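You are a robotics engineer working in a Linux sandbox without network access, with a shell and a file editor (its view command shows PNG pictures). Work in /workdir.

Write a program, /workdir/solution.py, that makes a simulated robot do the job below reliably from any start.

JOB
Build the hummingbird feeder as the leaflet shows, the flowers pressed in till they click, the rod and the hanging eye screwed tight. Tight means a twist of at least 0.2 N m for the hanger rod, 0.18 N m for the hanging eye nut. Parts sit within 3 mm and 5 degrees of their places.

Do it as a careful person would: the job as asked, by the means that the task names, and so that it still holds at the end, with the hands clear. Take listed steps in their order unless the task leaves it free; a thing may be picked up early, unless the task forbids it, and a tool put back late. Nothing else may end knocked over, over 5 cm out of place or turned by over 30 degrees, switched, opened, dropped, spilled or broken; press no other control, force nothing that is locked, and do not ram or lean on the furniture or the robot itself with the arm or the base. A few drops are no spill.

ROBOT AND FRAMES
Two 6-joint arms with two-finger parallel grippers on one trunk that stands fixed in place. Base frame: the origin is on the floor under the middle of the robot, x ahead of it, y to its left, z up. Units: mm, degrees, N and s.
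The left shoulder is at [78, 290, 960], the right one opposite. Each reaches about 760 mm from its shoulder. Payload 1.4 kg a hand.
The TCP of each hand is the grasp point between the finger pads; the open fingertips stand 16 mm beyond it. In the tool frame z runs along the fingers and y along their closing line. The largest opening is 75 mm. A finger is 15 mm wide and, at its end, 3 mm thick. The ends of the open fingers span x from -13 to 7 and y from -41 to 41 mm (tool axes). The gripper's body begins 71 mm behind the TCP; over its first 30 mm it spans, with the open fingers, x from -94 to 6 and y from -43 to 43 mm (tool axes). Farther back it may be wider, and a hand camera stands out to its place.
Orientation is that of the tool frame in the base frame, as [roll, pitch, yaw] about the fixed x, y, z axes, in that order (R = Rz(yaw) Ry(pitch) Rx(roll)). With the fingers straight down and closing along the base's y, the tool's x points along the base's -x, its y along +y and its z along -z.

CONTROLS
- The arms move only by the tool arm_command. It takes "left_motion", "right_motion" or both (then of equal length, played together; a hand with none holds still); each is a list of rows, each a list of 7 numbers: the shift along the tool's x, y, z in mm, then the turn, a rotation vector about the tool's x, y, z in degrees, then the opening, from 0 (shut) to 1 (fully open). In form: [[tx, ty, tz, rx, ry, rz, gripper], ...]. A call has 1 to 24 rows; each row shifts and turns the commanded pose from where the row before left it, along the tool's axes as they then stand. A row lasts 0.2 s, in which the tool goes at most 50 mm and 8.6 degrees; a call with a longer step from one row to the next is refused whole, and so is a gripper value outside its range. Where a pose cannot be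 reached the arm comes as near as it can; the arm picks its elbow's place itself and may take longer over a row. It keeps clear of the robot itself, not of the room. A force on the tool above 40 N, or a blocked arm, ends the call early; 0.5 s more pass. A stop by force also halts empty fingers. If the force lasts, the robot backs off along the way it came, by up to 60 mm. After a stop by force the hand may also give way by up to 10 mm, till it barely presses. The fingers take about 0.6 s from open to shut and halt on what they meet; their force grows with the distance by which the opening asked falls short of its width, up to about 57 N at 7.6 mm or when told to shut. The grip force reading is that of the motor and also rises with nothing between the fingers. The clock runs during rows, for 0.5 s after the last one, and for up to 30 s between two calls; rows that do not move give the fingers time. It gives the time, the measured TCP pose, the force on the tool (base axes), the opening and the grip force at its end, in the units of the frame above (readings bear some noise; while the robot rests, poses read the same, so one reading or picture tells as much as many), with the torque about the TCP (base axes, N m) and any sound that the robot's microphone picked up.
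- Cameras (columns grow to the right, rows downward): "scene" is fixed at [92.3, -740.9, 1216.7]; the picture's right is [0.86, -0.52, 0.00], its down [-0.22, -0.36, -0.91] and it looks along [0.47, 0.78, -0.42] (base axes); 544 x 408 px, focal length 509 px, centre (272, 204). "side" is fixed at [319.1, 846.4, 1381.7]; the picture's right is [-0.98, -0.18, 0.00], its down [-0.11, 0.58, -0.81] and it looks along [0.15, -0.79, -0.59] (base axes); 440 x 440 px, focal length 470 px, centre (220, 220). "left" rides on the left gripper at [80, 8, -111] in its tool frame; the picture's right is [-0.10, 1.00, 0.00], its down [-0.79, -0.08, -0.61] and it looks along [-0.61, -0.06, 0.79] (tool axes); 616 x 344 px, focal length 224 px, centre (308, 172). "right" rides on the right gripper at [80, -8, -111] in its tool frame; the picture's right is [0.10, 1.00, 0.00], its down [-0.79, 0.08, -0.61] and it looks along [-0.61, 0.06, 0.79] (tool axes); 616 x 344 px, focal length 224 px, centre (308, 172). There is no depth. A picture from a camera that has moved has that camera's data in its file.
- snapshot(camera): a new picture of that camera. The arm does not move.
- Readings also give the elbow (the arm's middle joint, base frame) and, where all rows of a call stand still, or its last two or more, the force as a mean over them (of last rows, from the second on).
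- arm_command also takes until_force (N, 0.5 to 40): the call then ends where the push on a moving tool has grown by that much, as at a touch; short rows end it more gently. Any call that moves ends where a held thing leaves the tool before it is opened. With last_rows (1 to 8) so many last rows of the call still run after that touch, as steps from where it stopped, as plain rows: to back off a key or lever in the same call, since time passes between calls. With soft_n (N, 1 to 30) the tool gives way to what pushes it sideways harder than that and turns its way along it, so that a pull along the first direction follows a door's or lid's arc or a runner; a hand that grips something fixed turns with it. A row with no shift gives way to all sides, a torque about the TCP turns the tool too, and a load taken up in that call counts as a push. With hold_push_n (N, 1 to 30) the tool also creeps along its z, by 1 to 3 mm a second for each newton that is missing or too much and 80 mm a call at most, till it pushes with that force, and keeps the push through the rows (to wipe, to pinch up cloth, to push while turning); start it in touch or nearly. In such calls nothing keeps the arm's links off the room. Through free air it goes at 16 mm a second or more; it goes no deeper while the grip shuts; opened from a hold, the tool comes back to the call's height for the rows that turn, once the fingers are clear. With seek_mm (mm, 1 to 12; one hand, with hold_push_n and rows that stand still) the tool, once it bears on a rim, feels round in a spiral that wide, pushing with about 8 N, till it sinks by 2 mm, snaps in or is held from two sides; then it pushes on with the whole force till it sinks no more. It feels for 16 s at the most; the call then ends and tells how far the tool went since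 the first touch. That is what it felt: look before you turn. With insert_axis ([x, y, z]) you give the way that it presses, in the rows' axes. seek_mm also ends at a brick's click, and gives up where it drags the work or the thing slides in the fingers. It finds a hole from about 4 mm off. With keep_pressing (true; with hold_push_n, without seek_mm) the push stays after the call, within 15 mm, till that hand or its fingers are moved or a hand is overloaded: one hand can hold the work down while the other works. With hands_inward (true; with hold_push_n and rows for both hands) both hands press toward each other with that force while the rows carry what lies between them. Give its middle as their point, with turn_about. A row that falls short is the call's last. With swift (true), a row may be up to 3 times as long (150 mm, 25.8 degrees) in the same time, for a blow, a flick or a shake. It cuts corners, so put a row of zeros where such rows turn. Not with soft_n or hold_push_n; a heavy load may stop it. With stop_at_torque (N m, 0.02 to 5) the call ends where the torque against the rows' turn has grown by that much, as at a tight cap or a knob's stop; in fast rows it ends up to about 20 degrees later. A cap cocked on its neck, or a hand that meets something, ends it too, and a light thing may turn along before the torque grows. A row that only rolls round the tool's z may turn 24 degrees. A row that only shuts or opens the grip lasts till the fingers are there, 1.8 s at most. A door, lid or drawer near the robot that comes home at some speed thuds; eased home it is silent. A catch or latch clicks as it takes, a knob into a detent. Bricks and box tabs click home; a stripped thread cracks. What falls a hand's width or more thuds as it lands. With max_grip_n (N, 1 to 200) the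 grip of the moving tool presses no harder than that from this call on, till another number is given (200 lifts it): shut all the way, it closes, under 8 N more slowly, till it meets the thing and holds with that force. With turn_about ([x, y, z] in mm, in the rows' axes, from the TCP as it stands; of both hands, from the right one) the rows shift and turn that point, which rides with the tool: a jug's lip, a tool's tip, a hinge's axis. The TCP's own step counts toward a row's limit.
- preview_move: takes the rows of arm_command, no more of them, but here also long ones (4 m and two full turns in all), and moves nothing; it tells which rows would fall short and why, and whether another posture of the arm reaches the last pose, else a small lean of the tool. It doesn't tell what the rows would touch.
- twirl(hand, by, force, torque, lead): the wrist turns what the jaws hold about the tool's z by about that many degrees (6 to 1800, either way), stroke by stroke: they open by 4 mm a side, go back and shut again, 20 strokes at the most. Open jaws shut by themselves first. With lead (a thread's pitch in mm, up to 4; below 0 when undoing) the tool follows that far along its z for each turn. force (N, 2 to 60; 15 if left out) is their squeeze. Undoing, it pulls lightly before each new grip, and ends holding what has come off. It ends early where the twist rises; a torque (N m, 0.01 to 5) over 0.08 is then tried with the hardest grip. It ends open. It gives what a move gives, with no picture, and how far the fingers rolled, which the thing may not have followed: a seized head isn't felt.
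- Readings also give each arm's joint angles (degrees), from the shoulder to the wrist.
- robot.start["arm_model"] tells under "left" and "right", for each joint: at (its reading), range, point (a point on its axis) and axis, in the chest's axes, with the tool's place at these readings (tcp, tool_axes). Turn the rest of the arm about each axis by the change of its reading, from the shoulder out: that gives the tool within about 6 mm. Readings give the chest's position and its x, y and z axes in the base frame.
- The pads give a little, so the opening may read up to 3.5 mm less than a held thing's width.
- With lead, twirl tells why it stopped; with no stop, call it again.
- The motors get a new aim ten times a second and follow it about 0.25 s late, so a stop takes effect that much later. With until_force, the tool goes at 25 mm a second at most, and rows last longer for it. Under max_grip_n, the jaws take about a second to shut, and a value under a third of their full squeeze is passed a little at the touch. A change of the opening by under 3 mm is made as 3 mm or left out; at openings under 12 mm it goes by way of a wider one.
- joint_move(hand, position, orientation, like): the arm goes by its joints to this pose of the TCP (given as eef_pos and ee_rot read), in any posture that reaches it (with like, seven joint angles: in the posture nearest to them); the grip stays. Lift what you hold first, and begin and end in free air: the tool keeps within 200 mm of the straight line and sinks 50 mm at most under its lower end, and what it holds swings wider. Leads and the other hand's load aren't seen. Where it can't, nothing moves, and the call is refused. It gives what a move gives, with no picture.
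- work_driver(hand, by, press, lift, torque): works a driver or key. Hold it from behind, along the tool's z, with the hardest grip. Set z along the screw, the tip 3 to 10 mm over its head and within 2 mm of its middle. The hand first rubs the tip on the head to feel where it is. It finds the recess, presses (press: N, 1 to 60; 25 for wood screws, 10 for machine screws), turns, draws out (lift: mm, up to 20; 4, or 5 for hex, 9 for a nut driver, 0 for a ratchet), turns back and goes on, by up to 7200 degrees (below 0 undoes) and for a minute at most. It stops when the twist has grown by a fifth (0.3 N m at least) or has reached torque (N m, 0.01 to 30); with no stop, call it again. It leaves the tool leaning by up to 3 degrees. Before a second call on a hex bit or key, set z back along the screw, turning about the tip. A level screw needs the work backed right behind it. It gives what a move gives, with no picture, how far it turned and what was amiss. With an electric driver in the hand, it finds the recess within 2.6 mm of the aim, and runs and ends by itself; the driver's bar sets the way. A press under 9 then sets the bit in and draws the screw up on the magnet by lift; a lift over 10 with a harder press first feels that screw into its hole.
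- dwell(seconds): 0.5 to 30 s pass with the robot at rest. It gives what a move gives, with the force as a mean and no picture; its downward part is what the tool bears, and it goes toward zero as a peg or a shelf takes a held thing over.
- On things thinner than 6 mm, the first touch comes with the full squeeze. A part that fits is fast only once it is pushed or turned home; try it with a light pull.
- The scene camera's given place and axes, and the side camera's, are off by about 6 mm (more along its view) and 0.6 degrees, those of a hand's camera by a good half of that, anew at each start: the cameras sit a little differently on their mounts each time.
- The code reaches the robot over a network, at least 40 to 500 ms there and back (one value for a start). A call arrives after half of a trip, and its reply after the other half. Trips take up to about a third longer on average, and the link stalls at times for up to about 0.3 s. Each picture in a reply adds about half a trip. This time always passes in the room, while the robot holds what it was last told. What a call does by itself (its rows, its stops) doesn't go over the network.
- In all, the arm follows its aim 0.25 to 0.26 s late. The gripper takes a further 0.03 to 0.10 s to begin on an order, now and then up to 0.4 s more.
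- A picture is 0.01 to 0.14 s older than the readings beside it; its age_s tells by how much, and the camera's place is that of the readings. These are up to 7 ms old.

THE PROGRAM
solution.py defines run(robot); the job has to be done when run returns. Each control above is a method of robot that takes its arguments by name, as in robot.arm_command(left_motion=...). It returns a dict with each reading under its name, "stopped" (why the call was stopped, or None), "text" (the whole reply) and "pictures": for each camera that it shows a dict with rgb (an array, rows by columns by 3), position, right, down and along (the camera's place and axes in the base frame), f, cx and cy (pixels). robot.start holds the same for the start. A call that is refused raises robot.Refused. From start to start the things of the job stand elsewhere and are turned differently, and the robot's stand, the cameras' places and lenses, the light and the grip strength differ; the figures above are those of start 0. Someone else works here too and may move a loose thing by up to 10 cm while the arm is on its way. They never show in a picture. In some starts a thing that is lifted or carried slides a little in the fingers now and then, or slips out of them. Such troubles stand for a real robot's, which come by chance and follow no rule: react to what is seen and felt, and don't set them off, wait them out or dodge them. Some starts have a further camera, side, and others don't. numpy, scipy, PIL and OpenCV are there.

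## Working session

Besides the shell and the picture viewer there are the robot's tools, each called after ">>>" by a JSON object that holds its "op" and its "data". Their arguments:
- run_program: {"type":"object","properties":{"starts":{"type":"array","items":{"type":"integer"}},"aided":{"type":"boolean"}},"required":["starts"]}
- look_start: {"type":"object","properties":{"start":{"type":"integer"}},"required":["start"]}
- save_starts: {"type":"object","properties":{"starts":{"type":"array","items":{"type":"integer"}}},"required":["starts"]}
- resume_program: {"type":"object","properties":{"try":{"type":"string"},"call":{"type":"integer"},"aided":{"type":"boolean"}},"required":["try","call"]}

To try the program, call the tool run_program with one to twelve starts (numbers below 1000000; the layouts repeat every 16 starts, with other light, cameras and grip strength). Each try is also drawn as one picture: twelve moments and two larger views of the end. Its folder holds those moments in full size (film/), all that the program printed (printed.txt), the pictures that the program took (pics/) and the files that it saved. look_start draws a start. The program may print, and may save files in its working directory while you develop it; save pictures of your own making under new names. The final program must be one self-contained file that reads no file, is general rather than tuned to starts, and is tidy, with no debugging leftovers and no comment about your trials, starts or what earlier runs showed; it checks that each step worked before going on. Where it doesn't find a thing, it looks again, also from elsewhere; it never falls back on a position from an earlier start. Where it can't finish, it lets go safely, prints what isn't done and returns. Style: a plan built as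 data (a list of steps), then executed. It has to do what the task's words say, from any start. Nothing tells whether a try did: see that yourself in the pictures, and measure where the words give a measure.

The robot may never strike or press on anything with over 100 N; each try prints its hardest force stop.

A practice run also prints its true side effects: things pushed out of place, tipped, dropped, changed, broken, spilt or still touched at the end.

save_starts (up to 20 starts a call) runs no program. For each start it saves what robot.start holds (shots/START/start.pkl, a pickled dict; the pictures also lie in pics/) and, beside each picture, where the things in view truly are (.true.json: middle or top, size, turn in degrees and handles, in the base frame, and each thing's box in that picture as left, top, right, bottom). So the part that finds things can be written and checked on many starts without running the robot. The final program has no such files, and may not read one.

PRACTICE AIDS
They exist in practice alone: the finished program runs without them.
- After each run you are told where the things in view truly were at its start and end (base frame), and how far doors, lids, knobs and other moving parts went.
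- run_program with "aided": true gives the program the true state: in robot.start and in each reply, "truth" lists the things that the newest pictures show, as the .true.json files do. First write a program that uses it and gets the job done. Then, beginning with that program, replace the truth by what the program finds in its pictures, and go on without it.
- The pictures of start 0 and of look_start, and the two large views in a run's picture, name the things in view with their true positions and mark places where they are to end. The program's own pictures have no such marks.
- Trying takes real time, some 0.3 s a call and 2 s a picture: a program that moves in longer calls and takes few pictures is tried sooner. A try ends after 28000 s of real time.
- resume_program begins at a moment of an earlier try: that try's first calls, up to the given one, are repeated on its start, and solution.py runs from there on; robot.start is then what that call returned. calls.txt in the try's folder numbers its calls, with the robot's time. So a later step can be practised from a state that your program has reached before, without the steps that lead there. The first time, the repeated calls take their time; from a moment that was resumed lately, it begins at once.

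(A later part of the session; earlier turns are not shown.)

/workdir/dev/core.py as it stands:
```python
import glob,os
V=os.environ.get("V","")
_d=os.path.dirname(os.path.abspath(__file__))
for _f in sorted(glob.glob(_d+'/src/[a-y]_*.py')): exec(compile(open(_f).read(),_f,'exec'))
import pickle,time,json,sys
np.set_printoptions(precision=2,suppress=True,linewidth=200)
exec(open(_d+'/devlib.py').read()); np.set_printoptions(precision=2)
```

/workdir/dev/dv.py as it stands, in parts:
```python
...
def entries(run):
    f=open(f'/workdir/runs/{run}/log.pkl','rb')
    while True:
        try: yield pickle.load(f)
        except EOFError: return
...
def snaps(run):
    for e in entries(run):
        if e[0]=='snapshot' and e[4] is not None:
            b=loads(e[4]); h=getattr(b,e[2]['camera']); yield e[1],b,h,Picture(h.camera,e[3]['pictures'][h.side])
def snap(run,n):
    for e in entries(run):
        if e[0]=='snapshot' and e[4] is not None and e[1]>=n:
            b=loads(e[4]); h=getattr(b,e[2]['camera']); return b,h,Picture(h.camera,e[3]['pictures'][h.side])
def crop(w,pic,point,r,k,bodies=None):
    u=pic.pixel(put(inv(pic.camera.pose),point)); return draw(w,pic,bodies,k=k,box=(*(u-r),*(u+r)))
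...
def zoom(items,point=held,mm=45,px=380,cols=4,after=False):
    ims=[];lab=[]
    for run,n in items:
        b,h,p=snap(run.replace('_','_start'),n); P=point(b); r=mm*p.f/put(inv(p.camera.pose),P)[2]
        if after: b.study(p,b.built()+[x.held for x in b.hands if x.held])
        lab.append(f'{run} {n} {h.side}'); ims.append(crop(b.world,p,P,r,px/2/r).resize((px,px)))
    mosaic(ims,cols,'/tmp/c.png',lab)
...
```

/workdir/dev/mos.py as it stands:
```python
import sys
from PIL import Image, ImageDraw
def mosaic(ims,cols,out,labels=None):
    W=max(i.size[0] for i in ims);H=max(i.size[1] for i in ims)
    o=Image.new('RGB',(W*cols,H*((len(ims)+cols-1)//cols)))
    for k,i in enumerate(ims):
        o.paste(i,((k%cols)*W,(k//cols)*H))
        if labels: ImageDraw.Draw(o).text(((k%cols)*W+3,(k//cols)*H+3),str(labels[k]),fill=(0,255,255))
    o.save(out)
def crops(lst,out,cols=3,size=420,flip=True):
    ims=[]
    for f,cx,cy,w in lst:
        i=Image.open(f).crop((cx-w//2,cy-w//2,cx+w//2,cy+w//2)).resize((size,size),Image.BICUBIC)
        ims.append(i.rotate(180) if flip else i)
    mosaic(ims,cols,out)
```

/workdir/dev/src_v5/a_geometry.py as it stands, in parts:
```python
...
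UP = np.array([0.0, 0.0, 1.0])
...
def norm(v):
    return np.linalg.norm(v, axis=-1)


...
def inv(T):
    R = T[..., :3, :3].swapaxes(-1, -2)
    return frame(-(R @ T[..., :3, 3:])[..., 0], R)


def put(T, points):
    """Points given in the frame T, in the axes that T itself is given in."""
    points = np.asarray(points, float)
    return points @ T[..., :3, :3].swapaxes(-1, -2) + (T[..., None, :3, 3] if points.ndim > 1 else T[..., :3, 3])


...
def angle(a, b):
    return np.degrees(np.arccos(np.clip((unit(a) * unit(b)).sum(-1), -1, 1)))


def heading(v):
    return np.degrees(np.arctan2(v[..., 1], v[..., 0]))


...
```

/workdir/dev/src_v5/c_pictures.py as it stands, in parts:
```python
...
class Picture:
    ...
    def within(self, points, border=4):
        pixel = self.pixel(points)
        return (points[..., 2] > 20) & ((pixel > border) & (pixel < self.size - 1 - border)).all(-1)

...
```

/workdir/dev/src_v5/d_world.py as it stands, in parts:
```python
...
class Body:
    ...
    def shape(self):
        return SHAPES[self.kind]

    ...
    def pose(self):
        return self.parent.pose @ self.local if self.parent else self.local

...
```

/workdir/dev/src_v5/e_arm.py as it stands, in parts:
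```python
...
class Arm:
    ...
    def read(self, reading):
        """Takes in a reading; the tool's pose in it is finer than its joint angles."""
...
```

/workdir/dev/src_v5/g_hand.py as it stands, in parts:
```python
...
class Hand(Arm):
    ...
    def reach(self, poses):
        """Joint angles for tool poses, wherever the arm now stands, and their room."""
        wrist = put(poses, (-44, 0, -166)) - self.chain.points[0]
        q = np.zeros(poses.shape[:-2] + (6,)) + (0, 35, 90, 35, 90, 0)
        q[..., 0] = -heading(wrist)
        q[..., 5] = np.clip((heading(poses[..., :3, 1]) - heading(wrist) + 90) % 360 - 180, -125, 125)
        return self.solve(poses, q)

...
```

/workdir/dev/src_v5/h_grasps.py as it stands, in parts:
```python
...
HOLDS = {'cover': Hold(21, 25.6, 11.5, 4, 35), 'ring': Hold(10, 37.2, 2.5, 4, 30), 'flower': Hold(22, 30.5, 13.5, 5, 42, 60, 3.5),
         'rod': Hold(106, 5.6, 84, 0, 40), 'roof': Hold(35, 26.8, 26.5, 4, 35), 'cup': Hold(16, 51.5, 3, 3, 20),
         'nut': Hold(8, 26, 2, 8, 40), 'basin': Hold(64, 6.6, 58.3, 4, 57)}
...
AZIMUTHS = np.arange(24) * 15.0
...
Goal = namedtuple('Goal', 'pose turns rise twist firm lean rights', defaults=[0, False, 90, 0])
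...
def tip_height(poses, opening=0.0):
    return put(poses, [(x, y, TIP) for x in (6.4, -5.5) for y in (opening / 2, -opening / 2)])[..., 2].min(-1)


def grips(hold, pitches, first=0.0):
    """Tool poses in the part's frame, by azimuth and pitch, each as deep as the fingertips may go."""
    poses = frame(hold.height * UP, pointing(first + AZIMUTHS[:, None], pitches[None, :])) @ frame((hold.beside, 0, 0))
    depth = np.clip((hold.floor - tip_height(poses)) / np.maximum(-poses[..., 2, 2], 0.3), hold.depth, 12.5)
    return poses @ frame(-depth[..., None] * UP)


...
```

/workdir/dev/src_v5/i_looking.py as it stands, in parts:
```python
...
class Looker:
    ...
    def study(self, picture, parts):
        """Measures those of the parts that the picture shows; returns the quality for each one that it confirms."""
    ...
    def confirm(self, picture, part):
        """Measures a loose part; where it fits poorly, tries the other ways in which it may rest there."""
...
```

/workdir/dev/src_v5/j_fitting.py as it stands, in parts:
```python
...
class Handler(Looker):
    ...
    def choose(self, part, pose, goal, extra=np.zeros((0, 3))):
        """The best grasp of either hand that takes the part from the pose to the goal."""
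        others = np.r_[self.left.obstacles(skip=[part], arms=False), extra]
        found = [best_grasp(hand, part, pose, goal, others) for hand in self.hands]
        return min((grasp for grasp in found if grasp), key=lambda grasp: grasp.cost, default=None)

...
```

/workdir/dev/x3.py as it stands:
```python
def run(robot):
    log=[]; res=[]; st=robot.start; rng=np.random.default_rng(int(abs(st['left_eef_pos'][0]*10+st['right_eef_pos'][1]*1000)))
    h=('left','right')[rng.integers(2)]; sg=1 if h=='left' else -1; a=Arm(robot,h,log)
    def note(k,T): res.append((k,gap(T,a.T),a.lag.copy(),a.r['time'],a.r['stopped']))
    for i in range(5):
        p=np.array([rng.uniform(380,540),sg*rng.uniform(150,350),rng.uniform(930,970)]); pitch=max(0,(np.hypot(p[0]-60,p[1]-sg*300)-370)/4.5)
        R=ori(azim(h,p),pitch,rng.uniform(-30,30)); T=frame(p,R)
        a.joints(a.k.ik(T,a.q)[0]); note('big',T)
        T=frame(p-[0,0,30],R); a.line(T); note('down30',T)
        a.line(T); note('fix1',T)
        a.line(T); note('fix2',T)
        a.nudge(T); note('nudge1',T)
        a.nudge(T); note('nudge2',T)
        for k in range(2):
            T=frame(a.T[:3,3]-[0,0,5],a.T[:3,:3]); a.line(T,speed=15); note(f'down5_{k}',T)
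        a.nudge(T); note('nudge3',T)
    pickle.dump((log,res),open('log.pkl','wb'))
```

View /tmp/c.png

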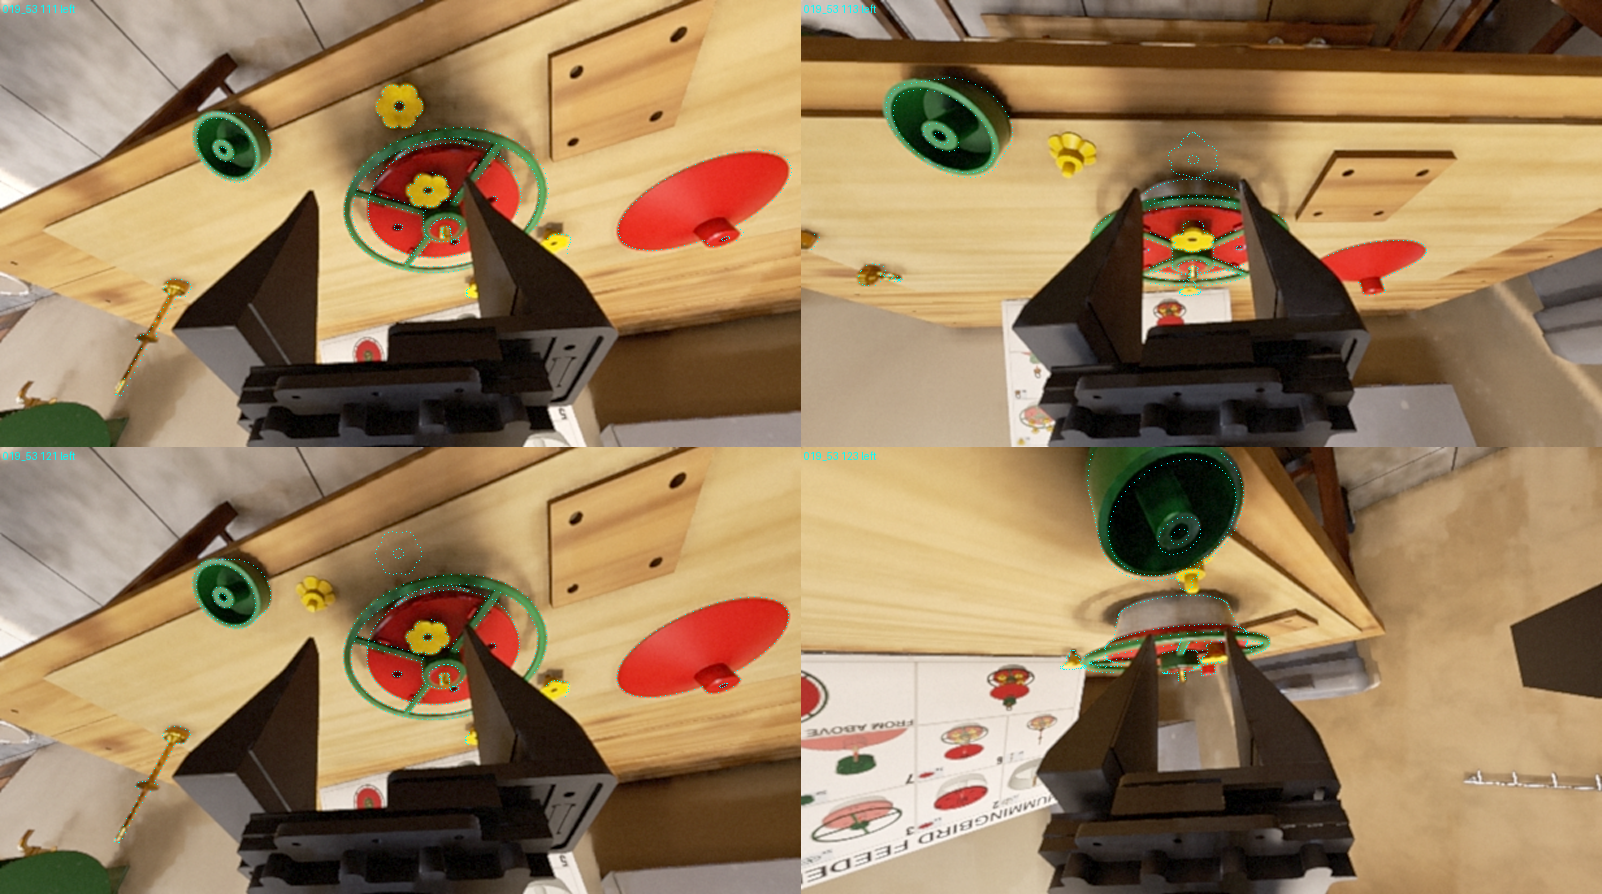

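```bash
cd /workdir/dev && Q=1 ./lg 019_54 0 230 150 | grep -v "study \|trim\| aim \|move \|dipped\|press 2\|press 3" | head -60; echo; Q=1 ./lg 019_57 470 550 170 | grep -v "study left \(ring\|cover\|roof\|cup\|rod\)\|study right \(ring\|cover\|roof\|cup\|rod\)" | head -70
```

```text
8 CHECKPOINT 0
8 STEP look over the table True
10 confirm basin 0.84 [552.5,69.2,743.7] 0.16
10 CHECKPOINT 1
10 STEP find the basin True
12 confirm cover 0.87 [453.8,382.9,745.8] 0.06
12 fetch cover [454.1,382.9,746.0] ('left',(0.9),23)
20 took cover 23.8 [3.6,0.1,0.3,-0.0,0.2,-0.1]
34 lower 6.51 1.06
35 lower -0.75 1.44
39 released True 0.41 0.98 0.17 -0.35 True
39 CHECKPOINT 2
39 STEP put the cover on the basin True
39 . space flower 0.08 3.18
39 . space flower 212.74 212.74
39 . space flower 0.17 0.17
39 CHECKPOINT 3
39 STEP make room around the feeder True
41 confirm ring 0.91 [563.9,-159.1,745.0] 0.0
41 fetch ring [564.1,-159.0,744.9] ('right',(5.8),38)
49 took ring 37.0 [1.4,0.0,0.3,0.0,0.1,0.3]
64 lower 1.36 0.99
68 released True 1.43 1.48 0.18 -0.26 True
68 CHECKPOINT 4
68 STEP put the perch ring on the cover True
68 carry left 0.9 22.5 [490.1,383.4,745.1]
78 took basin 6.4 [1.1,0.8,0.2,-0.2,0.1,-0.2]
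86 CHECKPOINT 5
86 STEP bring the feeder within easy reach True
88 confirm flower 1.0 [473.7,262.7,745.4] 0.07
88 fetch flower [473.8,262.3,745.4] ('left',(3.5),8)
97 took flower 29.1 [1.6,0.1,0.7,-0.3,0.2,-0.0]
120 SOUND heard: snap
124 released True 0.51 0.67 2.27 -1.45 True
124 CHECKPOINT 6
124 STEP press in flower 1 True
127 confirm flower 0.94 [425.9,81.5,745.9] 0.01
127 fetch flower [426.1,81.6,745.9] ('left',(1.4),0)
137 took flower 29.1 [1.3,-0.6,0.2,1.6,1.4,0.1]
166 SOUND heard: snap
170 released True 0.37 0.25 1.99 0.25 True
170 CHECKPOINT 7
170 STEP press in flower 2 True
173 confirm flower 1.0 [515.5,256.1,745.8] 0.02
173 fetch flower [515.5,256.1,745.8] ('left',(1.4),8)
181 took flower 29.1 [-0.5,0.1,-0.7,-0.4,-1.3,-0.3]
201 SOUND heard: snap
205 released True 0.74 0.65 2.99 -0.21 True
205 CHECKPOINT 8
205 STEP press in flower 3 True
208 confirm flower 0.83 [582.9,315.0,781.8] 174.41
208 fetch flower [582.9,315.0,781.8] None
208 TROUBLE Could not press in flower 4: no hand gets the flower to its seat.
216 confirm flower 0.93 [582.1,314.2,783.1] 175.75
216 fetch flower [582.1,314.2,783.1] None
216 TROUBLE Could not press in flower 4: no hand gets the flower to its seat.
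224 confirm flower 0.94 [581.8,314.0,783.4] 175.85
224 fetch flower [581.8,314.0,783.4] None
224 TROUBLE Could not press in flower 4: no hand gets the flower to its seat.

474 aim 8.53 [-2.7,0.9,0.1] tilt 0.33
475 . trim [0.0,-0.0,0.0,0.58,0.0,-1.77] [-0.04,0.11,0.28,0.58,-0.04,-2.06]
477 aim 6.23 [1.1,-0.2,-0.0] tilt 0.95
478 . trim [0.0,0.0,0.0,-0.24,0.0,0.53] [-0.07,0.07,0.1,-0.51,-0.15,0.66]
480 aim 5.48 [-0.6,-0.2,0.0] tilt 0.51
483 dipped -8.71 aside 0.19 tilt 2.36
484 lower 12.43 0.69
485 lower -1.76 0.64
489 released True -1.29 0.77 0.4 0.19 True
489 CHECKPOINT 13
489 STEP slide the ant moat onto the rod True
489 . move right [570.0,-356.3,870.8] 22.0 spare 31.04 0
491 confirm nut 1.0 [582.8,-360.8,752.4] 88.22
491 fetch nut [582.8,-360.8,752.4] None
491 relay nut right 10.36 1.6 [451.8,88.8,742.5] True
491 . move right [577.9,-333.0,811.2] 21.55 spare 7.48 0
493 . study right nut 0.59
495 . study right nut 0.73
495 TROUBLE Could not start the hanging eye on its thread: the right arm does not reach.
498 . move left [250.0,420.0,990.0] 0.0 spare 2.0 0
499 . move right [250.0,-380.0,990.0] 0.0 spare 23.98 0
500 . move left [373.6,350.4,977.2] 22.0 spare 26.72 0
502 . move right [566.8,-359.2,873.4] 22.0 spare 55.0 0
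504 confirm nut 1.0 [583.7,-360.6,751.7] 88.28
504 fetch nut [583.7,-360.6,751.7] None
504 relay nut right 11.16 1.6 [451.8,88.8,742.5] True
504 . move right [575.8,-339.7,811.9] 17.06 spare 8.52 0
506 . study right nut 0.66
508 . study right nut 0.74
513 STOPPED stopped in row 7 (right hand): the held thing left the tool; the commanded pose is now the measured one
513 TROUBLE Could not start the hanging eye on its thread: the nut slipped out.
516 . move left [250.0,420.0,990.0] 0.0 spare 26.65 0
517 . move right [250.0,-380.0,990.0] 0.0 spare 42.14 0
518 . move left [373.8,350.2,977.2] 22.0 spare 26.71 0
520 . move right [566.8,-358.2,874.5] 22.0 spare 55.0 0
522 confirm nut 0.8 [586.6,-356.2,754.7] 112.23
522 fetch nut [586.6,-356.2,754.7] None
522 TROUBLE Could not start the hanging eye on its thread: no hand gets the nut to its seat.
524 . move left [250.0,420.0,990.0] 0.0 spare 31.13 0
525 . move right [250.0,-380.0,990.0] 0.0 spare 55.0 0
526 . move left [373.8,350.0,977.3] 22.0 spare 26.73 0
528 . move right [572.3,-353.4,873.4] 22.0 spare 55.0 0
530 confirm nut 0.79 [586.6,-355.9,754.8] 112.27
530 fetch nut [586.6,-355.9,754.8] None
530 TROUBLE Could not start the hanging eye on its thread: no hand gets the nut to its seat.
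532 . move left [250.0,420.0,990.0] 0.0 spare 28.95 0
533 . move right [250.0,-380.0,990.0] 0.0 spare 55.0 0
534 . move left [373.7,350.1,977.3] 22.0 spare 26.72 0
536 . move right [572.3,-353.1,873.6] 22.0 spare 55.0 0
538 confirm nut 0.69 [586.9,-355.9,754.5] 112.19
538 fetch nut [586.9,-355.9,754.5] None
538 TROUBLE Could not start the hanging eye on its thread: no hand gets the nut to its seat.
540 . move left [250.0,420.0,990.0] 0.0 spare 27.38 0
541 . move right [250.0,-380.0,990.0] 0.0 spare 55.0 0
542 . move left [373.6,350.1,977.3] 22.0 spare 26.77 0
544 . move right [572.6,-353.1,873.2] 22.0 spare 55.0 0
546 confirm nut 0.76 [586.9,-355.9,754.4] 112.29
546 fetch nut [586.9,-355.9,754.4] None
546 TROUBLE Could not start the hanging eye on its thread: no hand gets the nut to its seat.
548 . move left [250.0,420.0,990.0] 0.0 spare 24.11 0
549 . move right [250.0,-380.0,990.0] 0.0 spare 55.0 0
550 CHECKPOINT 14
550 STEP start the hanging eye on its thread False
```

```bash
cd /workdir/dev && rm -f /tmp/c.png; python3 - <<'EOF'
from dv import *
for e in entries('019_start57'):
    if 503<e[1]<516: print(e[0],e[1],{k:(np.array(v)[[0,-1]].round(1).tolist() if 'motion' in k else v) for k,v in e[2].items()} , e[3].get('right_grip_width'), e[3].get('right_finger_force'), e[3].get('right_eef_pos'), e[3].get('right_contact_force'), e[3].get('right_joint angles'))
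zoom([('019_57',n) for n in (491,493,495,504,506,508,522,530)],point=lambda b:put(b.parts['nut'].pose,(0,0,14)),mm=55,px=380)
EOF
```

```text
snapshot 504 {'camera': 'right'} None None None None None
arm_command 505 {'right_motion': [[8.1, -9.3, 4.8, 2.7, 2.2, -6.9, 0.6], [0.0, 0.0, 0.0, 0.0, 0.0, 0.0, 0.6]], 'swift': True} 47.1 0.0 [575.4, -337.8, 808.3] [-4.7, -1.5, 0.1] [3.4, 61.9, 0.0, 52.2, 57.1, 101.2, -56.0]
snapshot 506 {'camera': 'right'} None None None None None
arm_command 507 {'right_motion': [[-1.7, -0.4, 5.3, 0.2, -0.3, 0.2, 0.6], [0.0, 0.0, 0.0, 0.0, 0.0, 0.0, 0.6]]} 47.1 0.0 [581.0, -345.5, 781.7] [-3.1, -0.5, 1.3] [2.7, 65.4, 0.0, 51.7, 53.5, 101.9, -55.2]
snapshot 508 {'camera': 'right'} None None None None None
arm_command 509 {'right_motion': [[-0.5, 0.2, 0.4, -0.0, -0.0, -0.1, 0.6], [0.0, 0.0, 0.0, 0.0, 0.0, 0.0, 0.6]]} 47.1 0.1 [577.0, -354.0, 761.4] [-4.9, 0.3, 1.8] [1.8, 68.5, 0.0, 50.2, 53.6, 102.0, -55.2]
arm_command 510 {'right_motion': [[0.2, 0.2, -0.7, -0.0, -0.0, 0.0, 0.6], [0.0, 0.0, 0.0, 0.0, 0.0, 0.0, 0.6]]} 47.1 0.0 [577.7, -354.0, 761.3] [-6.1, -0.1, 1.0] [1.8, 68.6, 0.0, 49.9, 53.7, 102.0, -55.2]
arm_command 511 {'right_motion': [[-0.1, -0.4, -0.7, 0.1, -0.0, 0.0, 0.6], [0.0, 0.0, 0.0, 0.0, 0.0, 0.0, 0.6]]} 47.1 0.1 [579.8, -354.1, 761.5] [-5.6, 0.1, 0.9] [1.7, 69.1, 0.0, 49.0, 54.0, 102.0, -55.2]
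arm_command 512 {'right_motion': [[0.0, 0.0, 0.0, 0.0, 0.0, 0.0, 0.0], [0.0, 0.0, 0.0, 0.0, 0.0, 0.0, 0.0]], 'max_grip_n': 40} 25.0 32.3 [580.0, -354.2, 761.6] [-2.2, 0.3, 1.9] [1.7, 69.1, 0.0, 48.9, 54.0, 102.1, -55.1]
arm_command 513 {'right_motion': [[-1.2, -14.5, -33.0, 1.9, -1.3, 0.5, 0.0], [0.0, 0.0, 0.0, 0.0, 0.0, 0.0, 0.0]]} 5.7 0.1 [578.6, -354.5, 788.8] [-0.4, 1.0, -1.7] [1.7, 67.2, 0.0, 46.5, 58.8, 102.1, -55.0]
arm_command 514 {'left_motion': [[-1.2, 3.0, -5.3, -0.6, -0.9, 0.6, 1.0], [0.0, 0.0, 0.0, 0.0, 0.0, 0.0, 1.0]]} 0.0 14.3 [578.3, -353.9, 787.9] [0.1, 0.6, -0.5] [1.8, 67.3, 0.0, 46.4, 58.9, 102.1, -55.0]
arm_command 515 {'right_motion': [[-1.4, -1.7, -2.4, 0.3, -0.2, 0.0, 0.0], [0.0, 0.0, 0.0, 0.0, 0.0, 0.0, 0.2]]} 14.0 0.0 [578.4, -353.6, 788.0] [0.5, 0.3, -0.2] [1.8, 67.3, 0.0, 46.4, 58.9, 102.1, -55.1]
```

View /tmp/c.png

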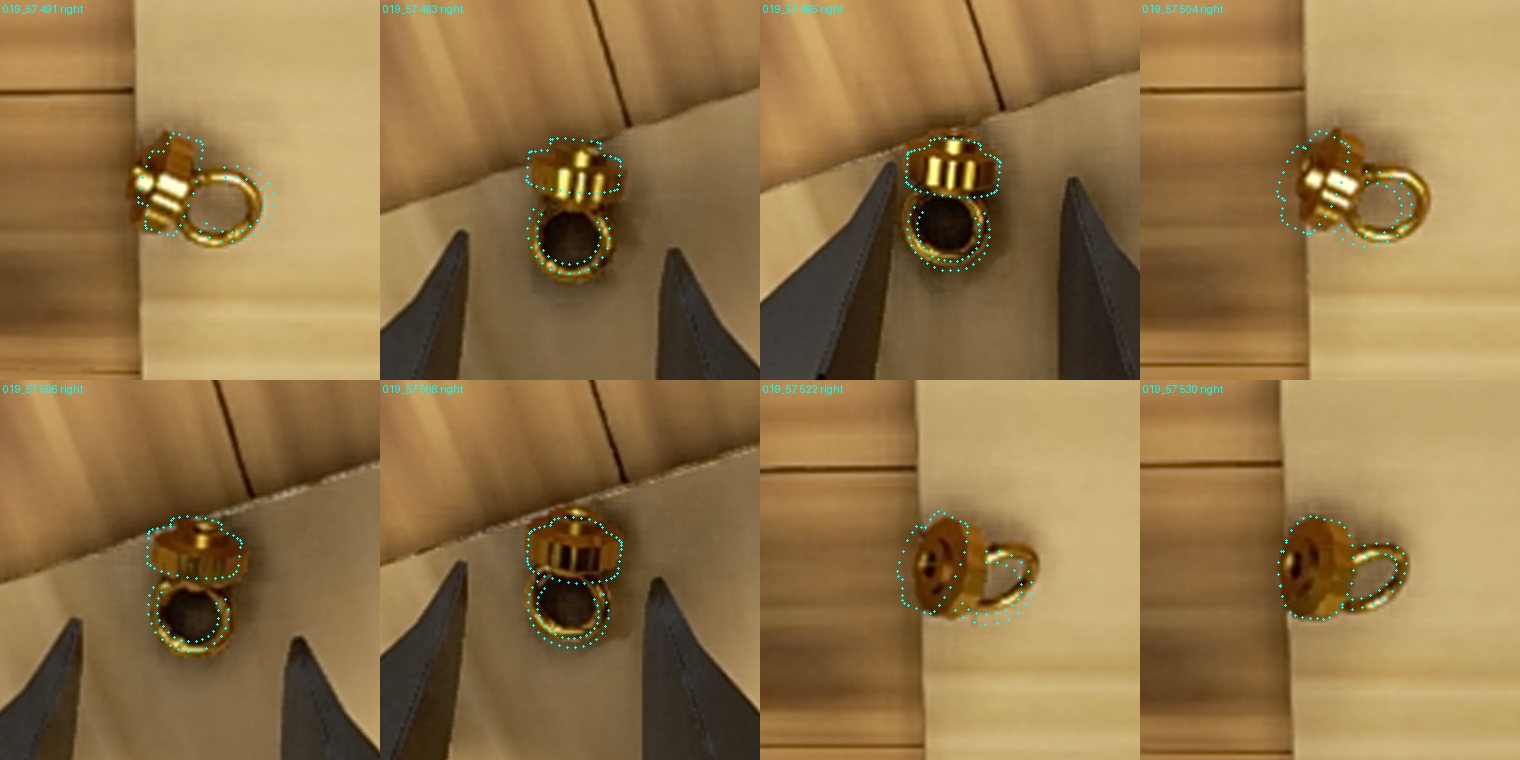

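```bash
cd /workdir/dev && python3 - <<'EOF'
from dv import *
np.set_printoptions(precision=1,suppress=True)
b,h,p=snap('019_start57',508); n=b.parts['nut']; b.study(p,[n])
print('board',b.world.board,'nut',n.place,angle(n.pose[:3,2],UP),heading(n.pose[:3,2]),'low',put(n.pose,n.shape.cloud)[:,2].min(),n.level)
for e in entries('019_start57'):
    if 508<e[1]<=512:
        h.read(e[3]); print(e[1],'knob in tool',put(inv(h.pose),put(n.pose,(0,0,8))),'axis in tool',(inv(h.pose)@n.pose)[:3,2].round(2),'y_z',h.pose[2,1].round(2),'tip z',tip_height(h.pose,h.width))
b,h,p=snap('019_start57',530); n=b.parts['nut']; b.confirm(p,n)
print('board',b.world.board,'nut',n.place,angle(n.pose[:3,2],UP),heading(n.pose[:3,2]),'low',put(n.pose,n.shape.cloud)[:,2].min(),n.level)
print(b.choose(n,n.pose,Goal(n.pose,[0.],30,lean=np.inf)))
hold=HOLDS['nut']; pitches=np.arange(-130,131,7.5); tools=grips(hold,pitches,heading(n.pose[2,:3])); T=n.pose@tools
q,room=b.right.reach(T); ok=(np.abs(T[...,2,1])<.55)&(T[...,2,2]<0)&(room>-5)
for i,j in zip(*np.where(ok)): print(AZIMUTHS[i],pitches[j],room[i,j].round(1),q[i,j].round(),T[i,j][2,1].round(2),angle(T[i,j][:3,2],-UP).round())
print(b.right.chain.limits)
EOF
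```

```text
board 742.9146349481082 nut [ 581.5 -360.5  754.4] 88.77650414793521 62.93709366728911 low 741.5710755791619 True
509 knob in tool [-3.6 -1.9 12.4] axis in tool [-1.  -0.  -0.2] y_z -0.25 tip z 744.5401637262975
510 knob in tool [-3.3 -1.3 12.3] axis in tool [-1.  -0.  -0.2] y_z -0.25 tip z 744.5198111088288
511 knob in tool [-2.4  0.6 12.1] axis in tool [-1.   0.  -0.2] y_z -0.25 tip z 744.6026890913083
512 knob in tool [-2.5  0.9 12.2] axis in tool [-1.   0.  -0.2] y_z -0.26 tip z 747.5548947201753
board 743.0054825308049 nut [ 586.6 -355.9  754.8] 112.26445984528118 62.794857779493555 low 738.3750876437357 False
None
150.0 80.0 19.2 [ 10.  77.  48.  49. 130. -54.] -0.46 44.0
150.0 87.5 32.7 [  8.  69.  61.  37. 123. -59.] -0.46 38.0
150.0 95.0 42.3 [  6.  63.  71.  28. 116. -63.] -0.46 34.0
150.0 102.5 49.7 [  4.  58.  78.  22. 108. -66.] -0.46 30.0
150.0 110.0 48.9 [  2.  55.  84.  17. 100. -69.] -0.46 28.0
150.0 117.5 46.2 [ -0.  52.  88.  13.  92. -72.] -0.46 28.0
150.0 125.0 43.7 [ -3.  50.  91.  10.  83. -74.] -0.46 29.0
165.0 95.0 4.0 [  4.  79.  32.  65. 109. -57.] -0.24 23.0
165.0 102.5 19.3 [  3.  71.  48.  54. 102. -60.] -0.24 17.0
165.0 110.0 28.9 [  0.  65.  57.  46.  95. -63.] -0.24 14.0
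165.0 117.5 35.8 [ -2.  61.  64.  40.  88. -66.] -0.24 15.0
165.0 125.0 41.1 [ -4.  58.  70.  36.  80. -68.] -0.24 18.0
180.0 125.0 1.3 [ -6.  77.  30.  69.  75. -63.] -0.0 13.0
[[-148.   -88.    28.5  -88.     2.  -118. ]
 [ 173.   118.   157.    88.   178.   118. ]]
```

```bash
cd /workdir/dev && F='study . *\(ring\|cover\|roof\|cup\|rod\)\|study [a-z]* \(ring\|cover\|roof\|cup\|rod\)\|trim\| aim \|move '; Q=1 ./lg 019_51 455 530 150 | grep -v "$F" | head -50; echo; Q=1 ./lg 019_62 120 170 150 | grep -v "$F" | head -40; echo;  Q=1 ./lg 019_62 330 420 150 | grep -v "$F\|study" | head -50
```

```text
459 dipped -5.78 aside 0.88 tilt 2.11
460 lower 14.59 0.93
461 lower -0.66 0.66
465 released True -0.51 0.83 0.07 -0.35 True
465 CHECKPOINT 13
465 STEP slide the ant moat onto the rod True
506 TROUBLE Could not start the hanging eye on its thread: the nut is nowhere to be seen.
518 confirm nut 1.0 [360.0,-407.3,758.5] 99.33
518 fetch nut [360.0,-407.3,758.5] ('right',(281.5),88)
518 relay nut right 6.6 1.6 [466.5,71.4,744.4] True
520 . study right nut 0.41
522 . study right nut 0.46
527 . study right nut 0.61
527 took nut 23.2 [1.9,-0.1,3.6,3.5,1.6,0.0]
529 . study right nut 0.84

122 released True 1.31 0.7 0.55 -0.2 True
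122 CHECKPOINT 6
122 STEP press in flower 1 True
125 confirm flower 0.81 [520.8,197.0,784.1] 173.57
125 . study left flower 1.0
125 . study left flower 0.75
125 fetch flower [520.3,197.5,785.1] None
125 relay flower right 3.86 9.13 [456.0,-16.7,762.5] False
128 . study right flower 0.0
128 TROUBLE Could not press in flower 2: the flower is not where it was.
136 confirm flower 0.92 [520.3,197.4,785.8] 174.65
136 . study left flower 0.71
136 . study left flower 0.73
136 fetch flower [520.4,197.4,785.9] None
136 relay flower right 3.66 9.16 [456.1,-16.7,762.5] False
139 . study right flower 0.38
141 . study right flower 0.39
147 missed 2.5
148 TROUBLE Could not press in flower 2: the fingers missed the flower.
157 confirm flower 1.0 [508.7,207.8,743.6] 57.06
157 . study left flower 0.78
157 . study left flower 0.69
157 fetch flower [508.9,207.9,743.6] ('left',(84.6),58)
157 relay flower left 1.13 4.09 [521.5,213.2,743.6] False
159 . study left flower 0.61
161 . study left flower 0.49
166 . study left flower 0.8
166 took flower 28.1 [-0.3,-1.4,-0.5,9.0,0.5,1.1]
168 . study left flower 0.8

334 confirm flower 0.98 [440.3,0.9,745.3] 0.82
334 fetch flower [440.3,0.6,745.4] ('left',(1.5),8)
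344 took flower 29.2 [-1.8,0.2,0.7,-0.2,-1.6,-0.2]
359 dipped -5.4 aside 0.52 tilt 1.82
360 press 22 41.74 2.1 1.19
363 press 30 41.67 2.17 0.62
366 press 38 41.67 2.28 0.64
372 released True 2.7 0.8 2.45 -4.43 True
379 poke 22 [1.9,1.1,21.6]
380 poke 30 [1.9,1.1,21.5]
381 poke 38 [1.9,1.1,21.5]
382 TROUBLE Could not press in flower 4: the flower does not click.
391 fetch flower [450.0,268.7,777.2] ('left',(3.8),0)
399 took flower 29.2 [2.4,-0.4,-0.1,0.9,2.4,-0.1]
412 dipped -4.49 aside 1.22 tilt 2.0
413 press 22 43.09 1.4 0.98
416 SOUND heard: snap
416 press 30 43.15 snap 0.2 0.71
420 released True 0.2 0.92 1.74 0.98 True
420 CHECKPOINT 9
420 STEP press in flower 4 True
```

```bash
cd /workdir/dev && rm -f /tmp/c.png; Q=1 ./lg 019_51 465 520 150 | grep "move\|nut" | head -40; python3 - <<'EOF'
from dv import *
np.set_printoptions(precision=1,suppress=True)
ims=[];lab=[]
for n,b,h,p in snaps('019_start51'):
    P=np.array([362,-407,757.]); c=put(inv(p.camera.pose),P)
    if (n<10 or 465<n<521) and p.within(c[None])[0] and norm(c)<520:
        r=50*p.f/c[2]; ims.append(crop(b.world,p,P,r,130/r).resize((260,260))); lab.append(f'{n} {h.side} d{norm(c):.0f}')
mosaic(ims,6,'/tmp/c.png',lab)
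EOF
```

```text
465 . move right [501.9,-183.7,882.5] 10.0 spare 21.4 0
467 . move left [335.6,183.4,868.1] 35.0 spare 2.0 0
469 . move left [330.0,370.0,1000.0] 0.0 spare 6.64 0
471 . move left [288.0,350.3,873.9] 35.0 spare 23.41 0
473 . move left [446.0,300.0,1015.0] 12.0 spare 0.31 0
475 . move right [330.0,-270.0,1000.0] 0.0 spare 55.0 0
477 . move right [475.8,-544.2,880.8] 22.0 spare 55.0 0
479 . move right [470.0,-200.0,975.0] 12.0 spare 55.0 0
481 . move left [450.0,140.0,970.0] 12.0 spare 13.52 0
483 . move left [250.0,420.0,990.0] 0.0 spare 6.27 0
484 . move right [420.0,-60.0,970.0] 12.0 spare 55.0 0
486 . move left [320.0,150.0,995.0] 3.0 spare 16.02 0
488 . move right [250.0,-380.0,990.0] 0.0 spare 32.47 0
489 . move left [320.0,45.5,886.0] 10.0 spare 55.0 0
491 . move left [250.0,420.0,990.0] 0.0 spare 1.06 0
492 . move right [300.6,-34.8,883.7] 10.0 spare 55.0 0
494 . move right [460.0,-380.0,970.0] 12.0 spare 55.0 0
496 . move left [440.0,460.0,970.0] 12.0 spare 23.76 0
498 . move left [611.4,491.5,873.8] 35.0 spare 22.03 0
500 . move right [300.0,-80.0,995.0] 3.0 spare 55.0 0
502 . move right [360.2,-388.6,883.7] 10.0 spare 55.0 0
504 . move right [289.5,-231.3,883.7] 10.0 spare 55.0 0
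506 TROUBLE Could not start the hanging eye on its thread: the nut is nowhere to be seen.
508 . move left [250.0,420.0,990.0] 0.0 spare 23.21 0
509 . move right [250.0,-380.0,990.0] 0.0 spare 55.0 0
510 . move left [348.6,330.6,979.5] 22.0 spare 28.57 0
512 . move right [371.3,-406.5,883.7] 10.0 spare 55.0 0
514 . move right [312.8,-343.9,883.7] 10.0 spare 55.0 0
516 . move right [360.3,-405.4,877.5] 10.0 spare 55.0 0
518 confirm nut 1.0 [360.0,-407.3,758.5] 99.33
518 fetch nut [360.0,-407.3,758.5] ('right',(281.5),88)
518 relay nut right 6.6 1.6 [466.5,71.4,744.4] True
518 . move right [387.6,-386.2,813.6] 26.83 spare 9.43 0
520 . study right nut 0.41
```

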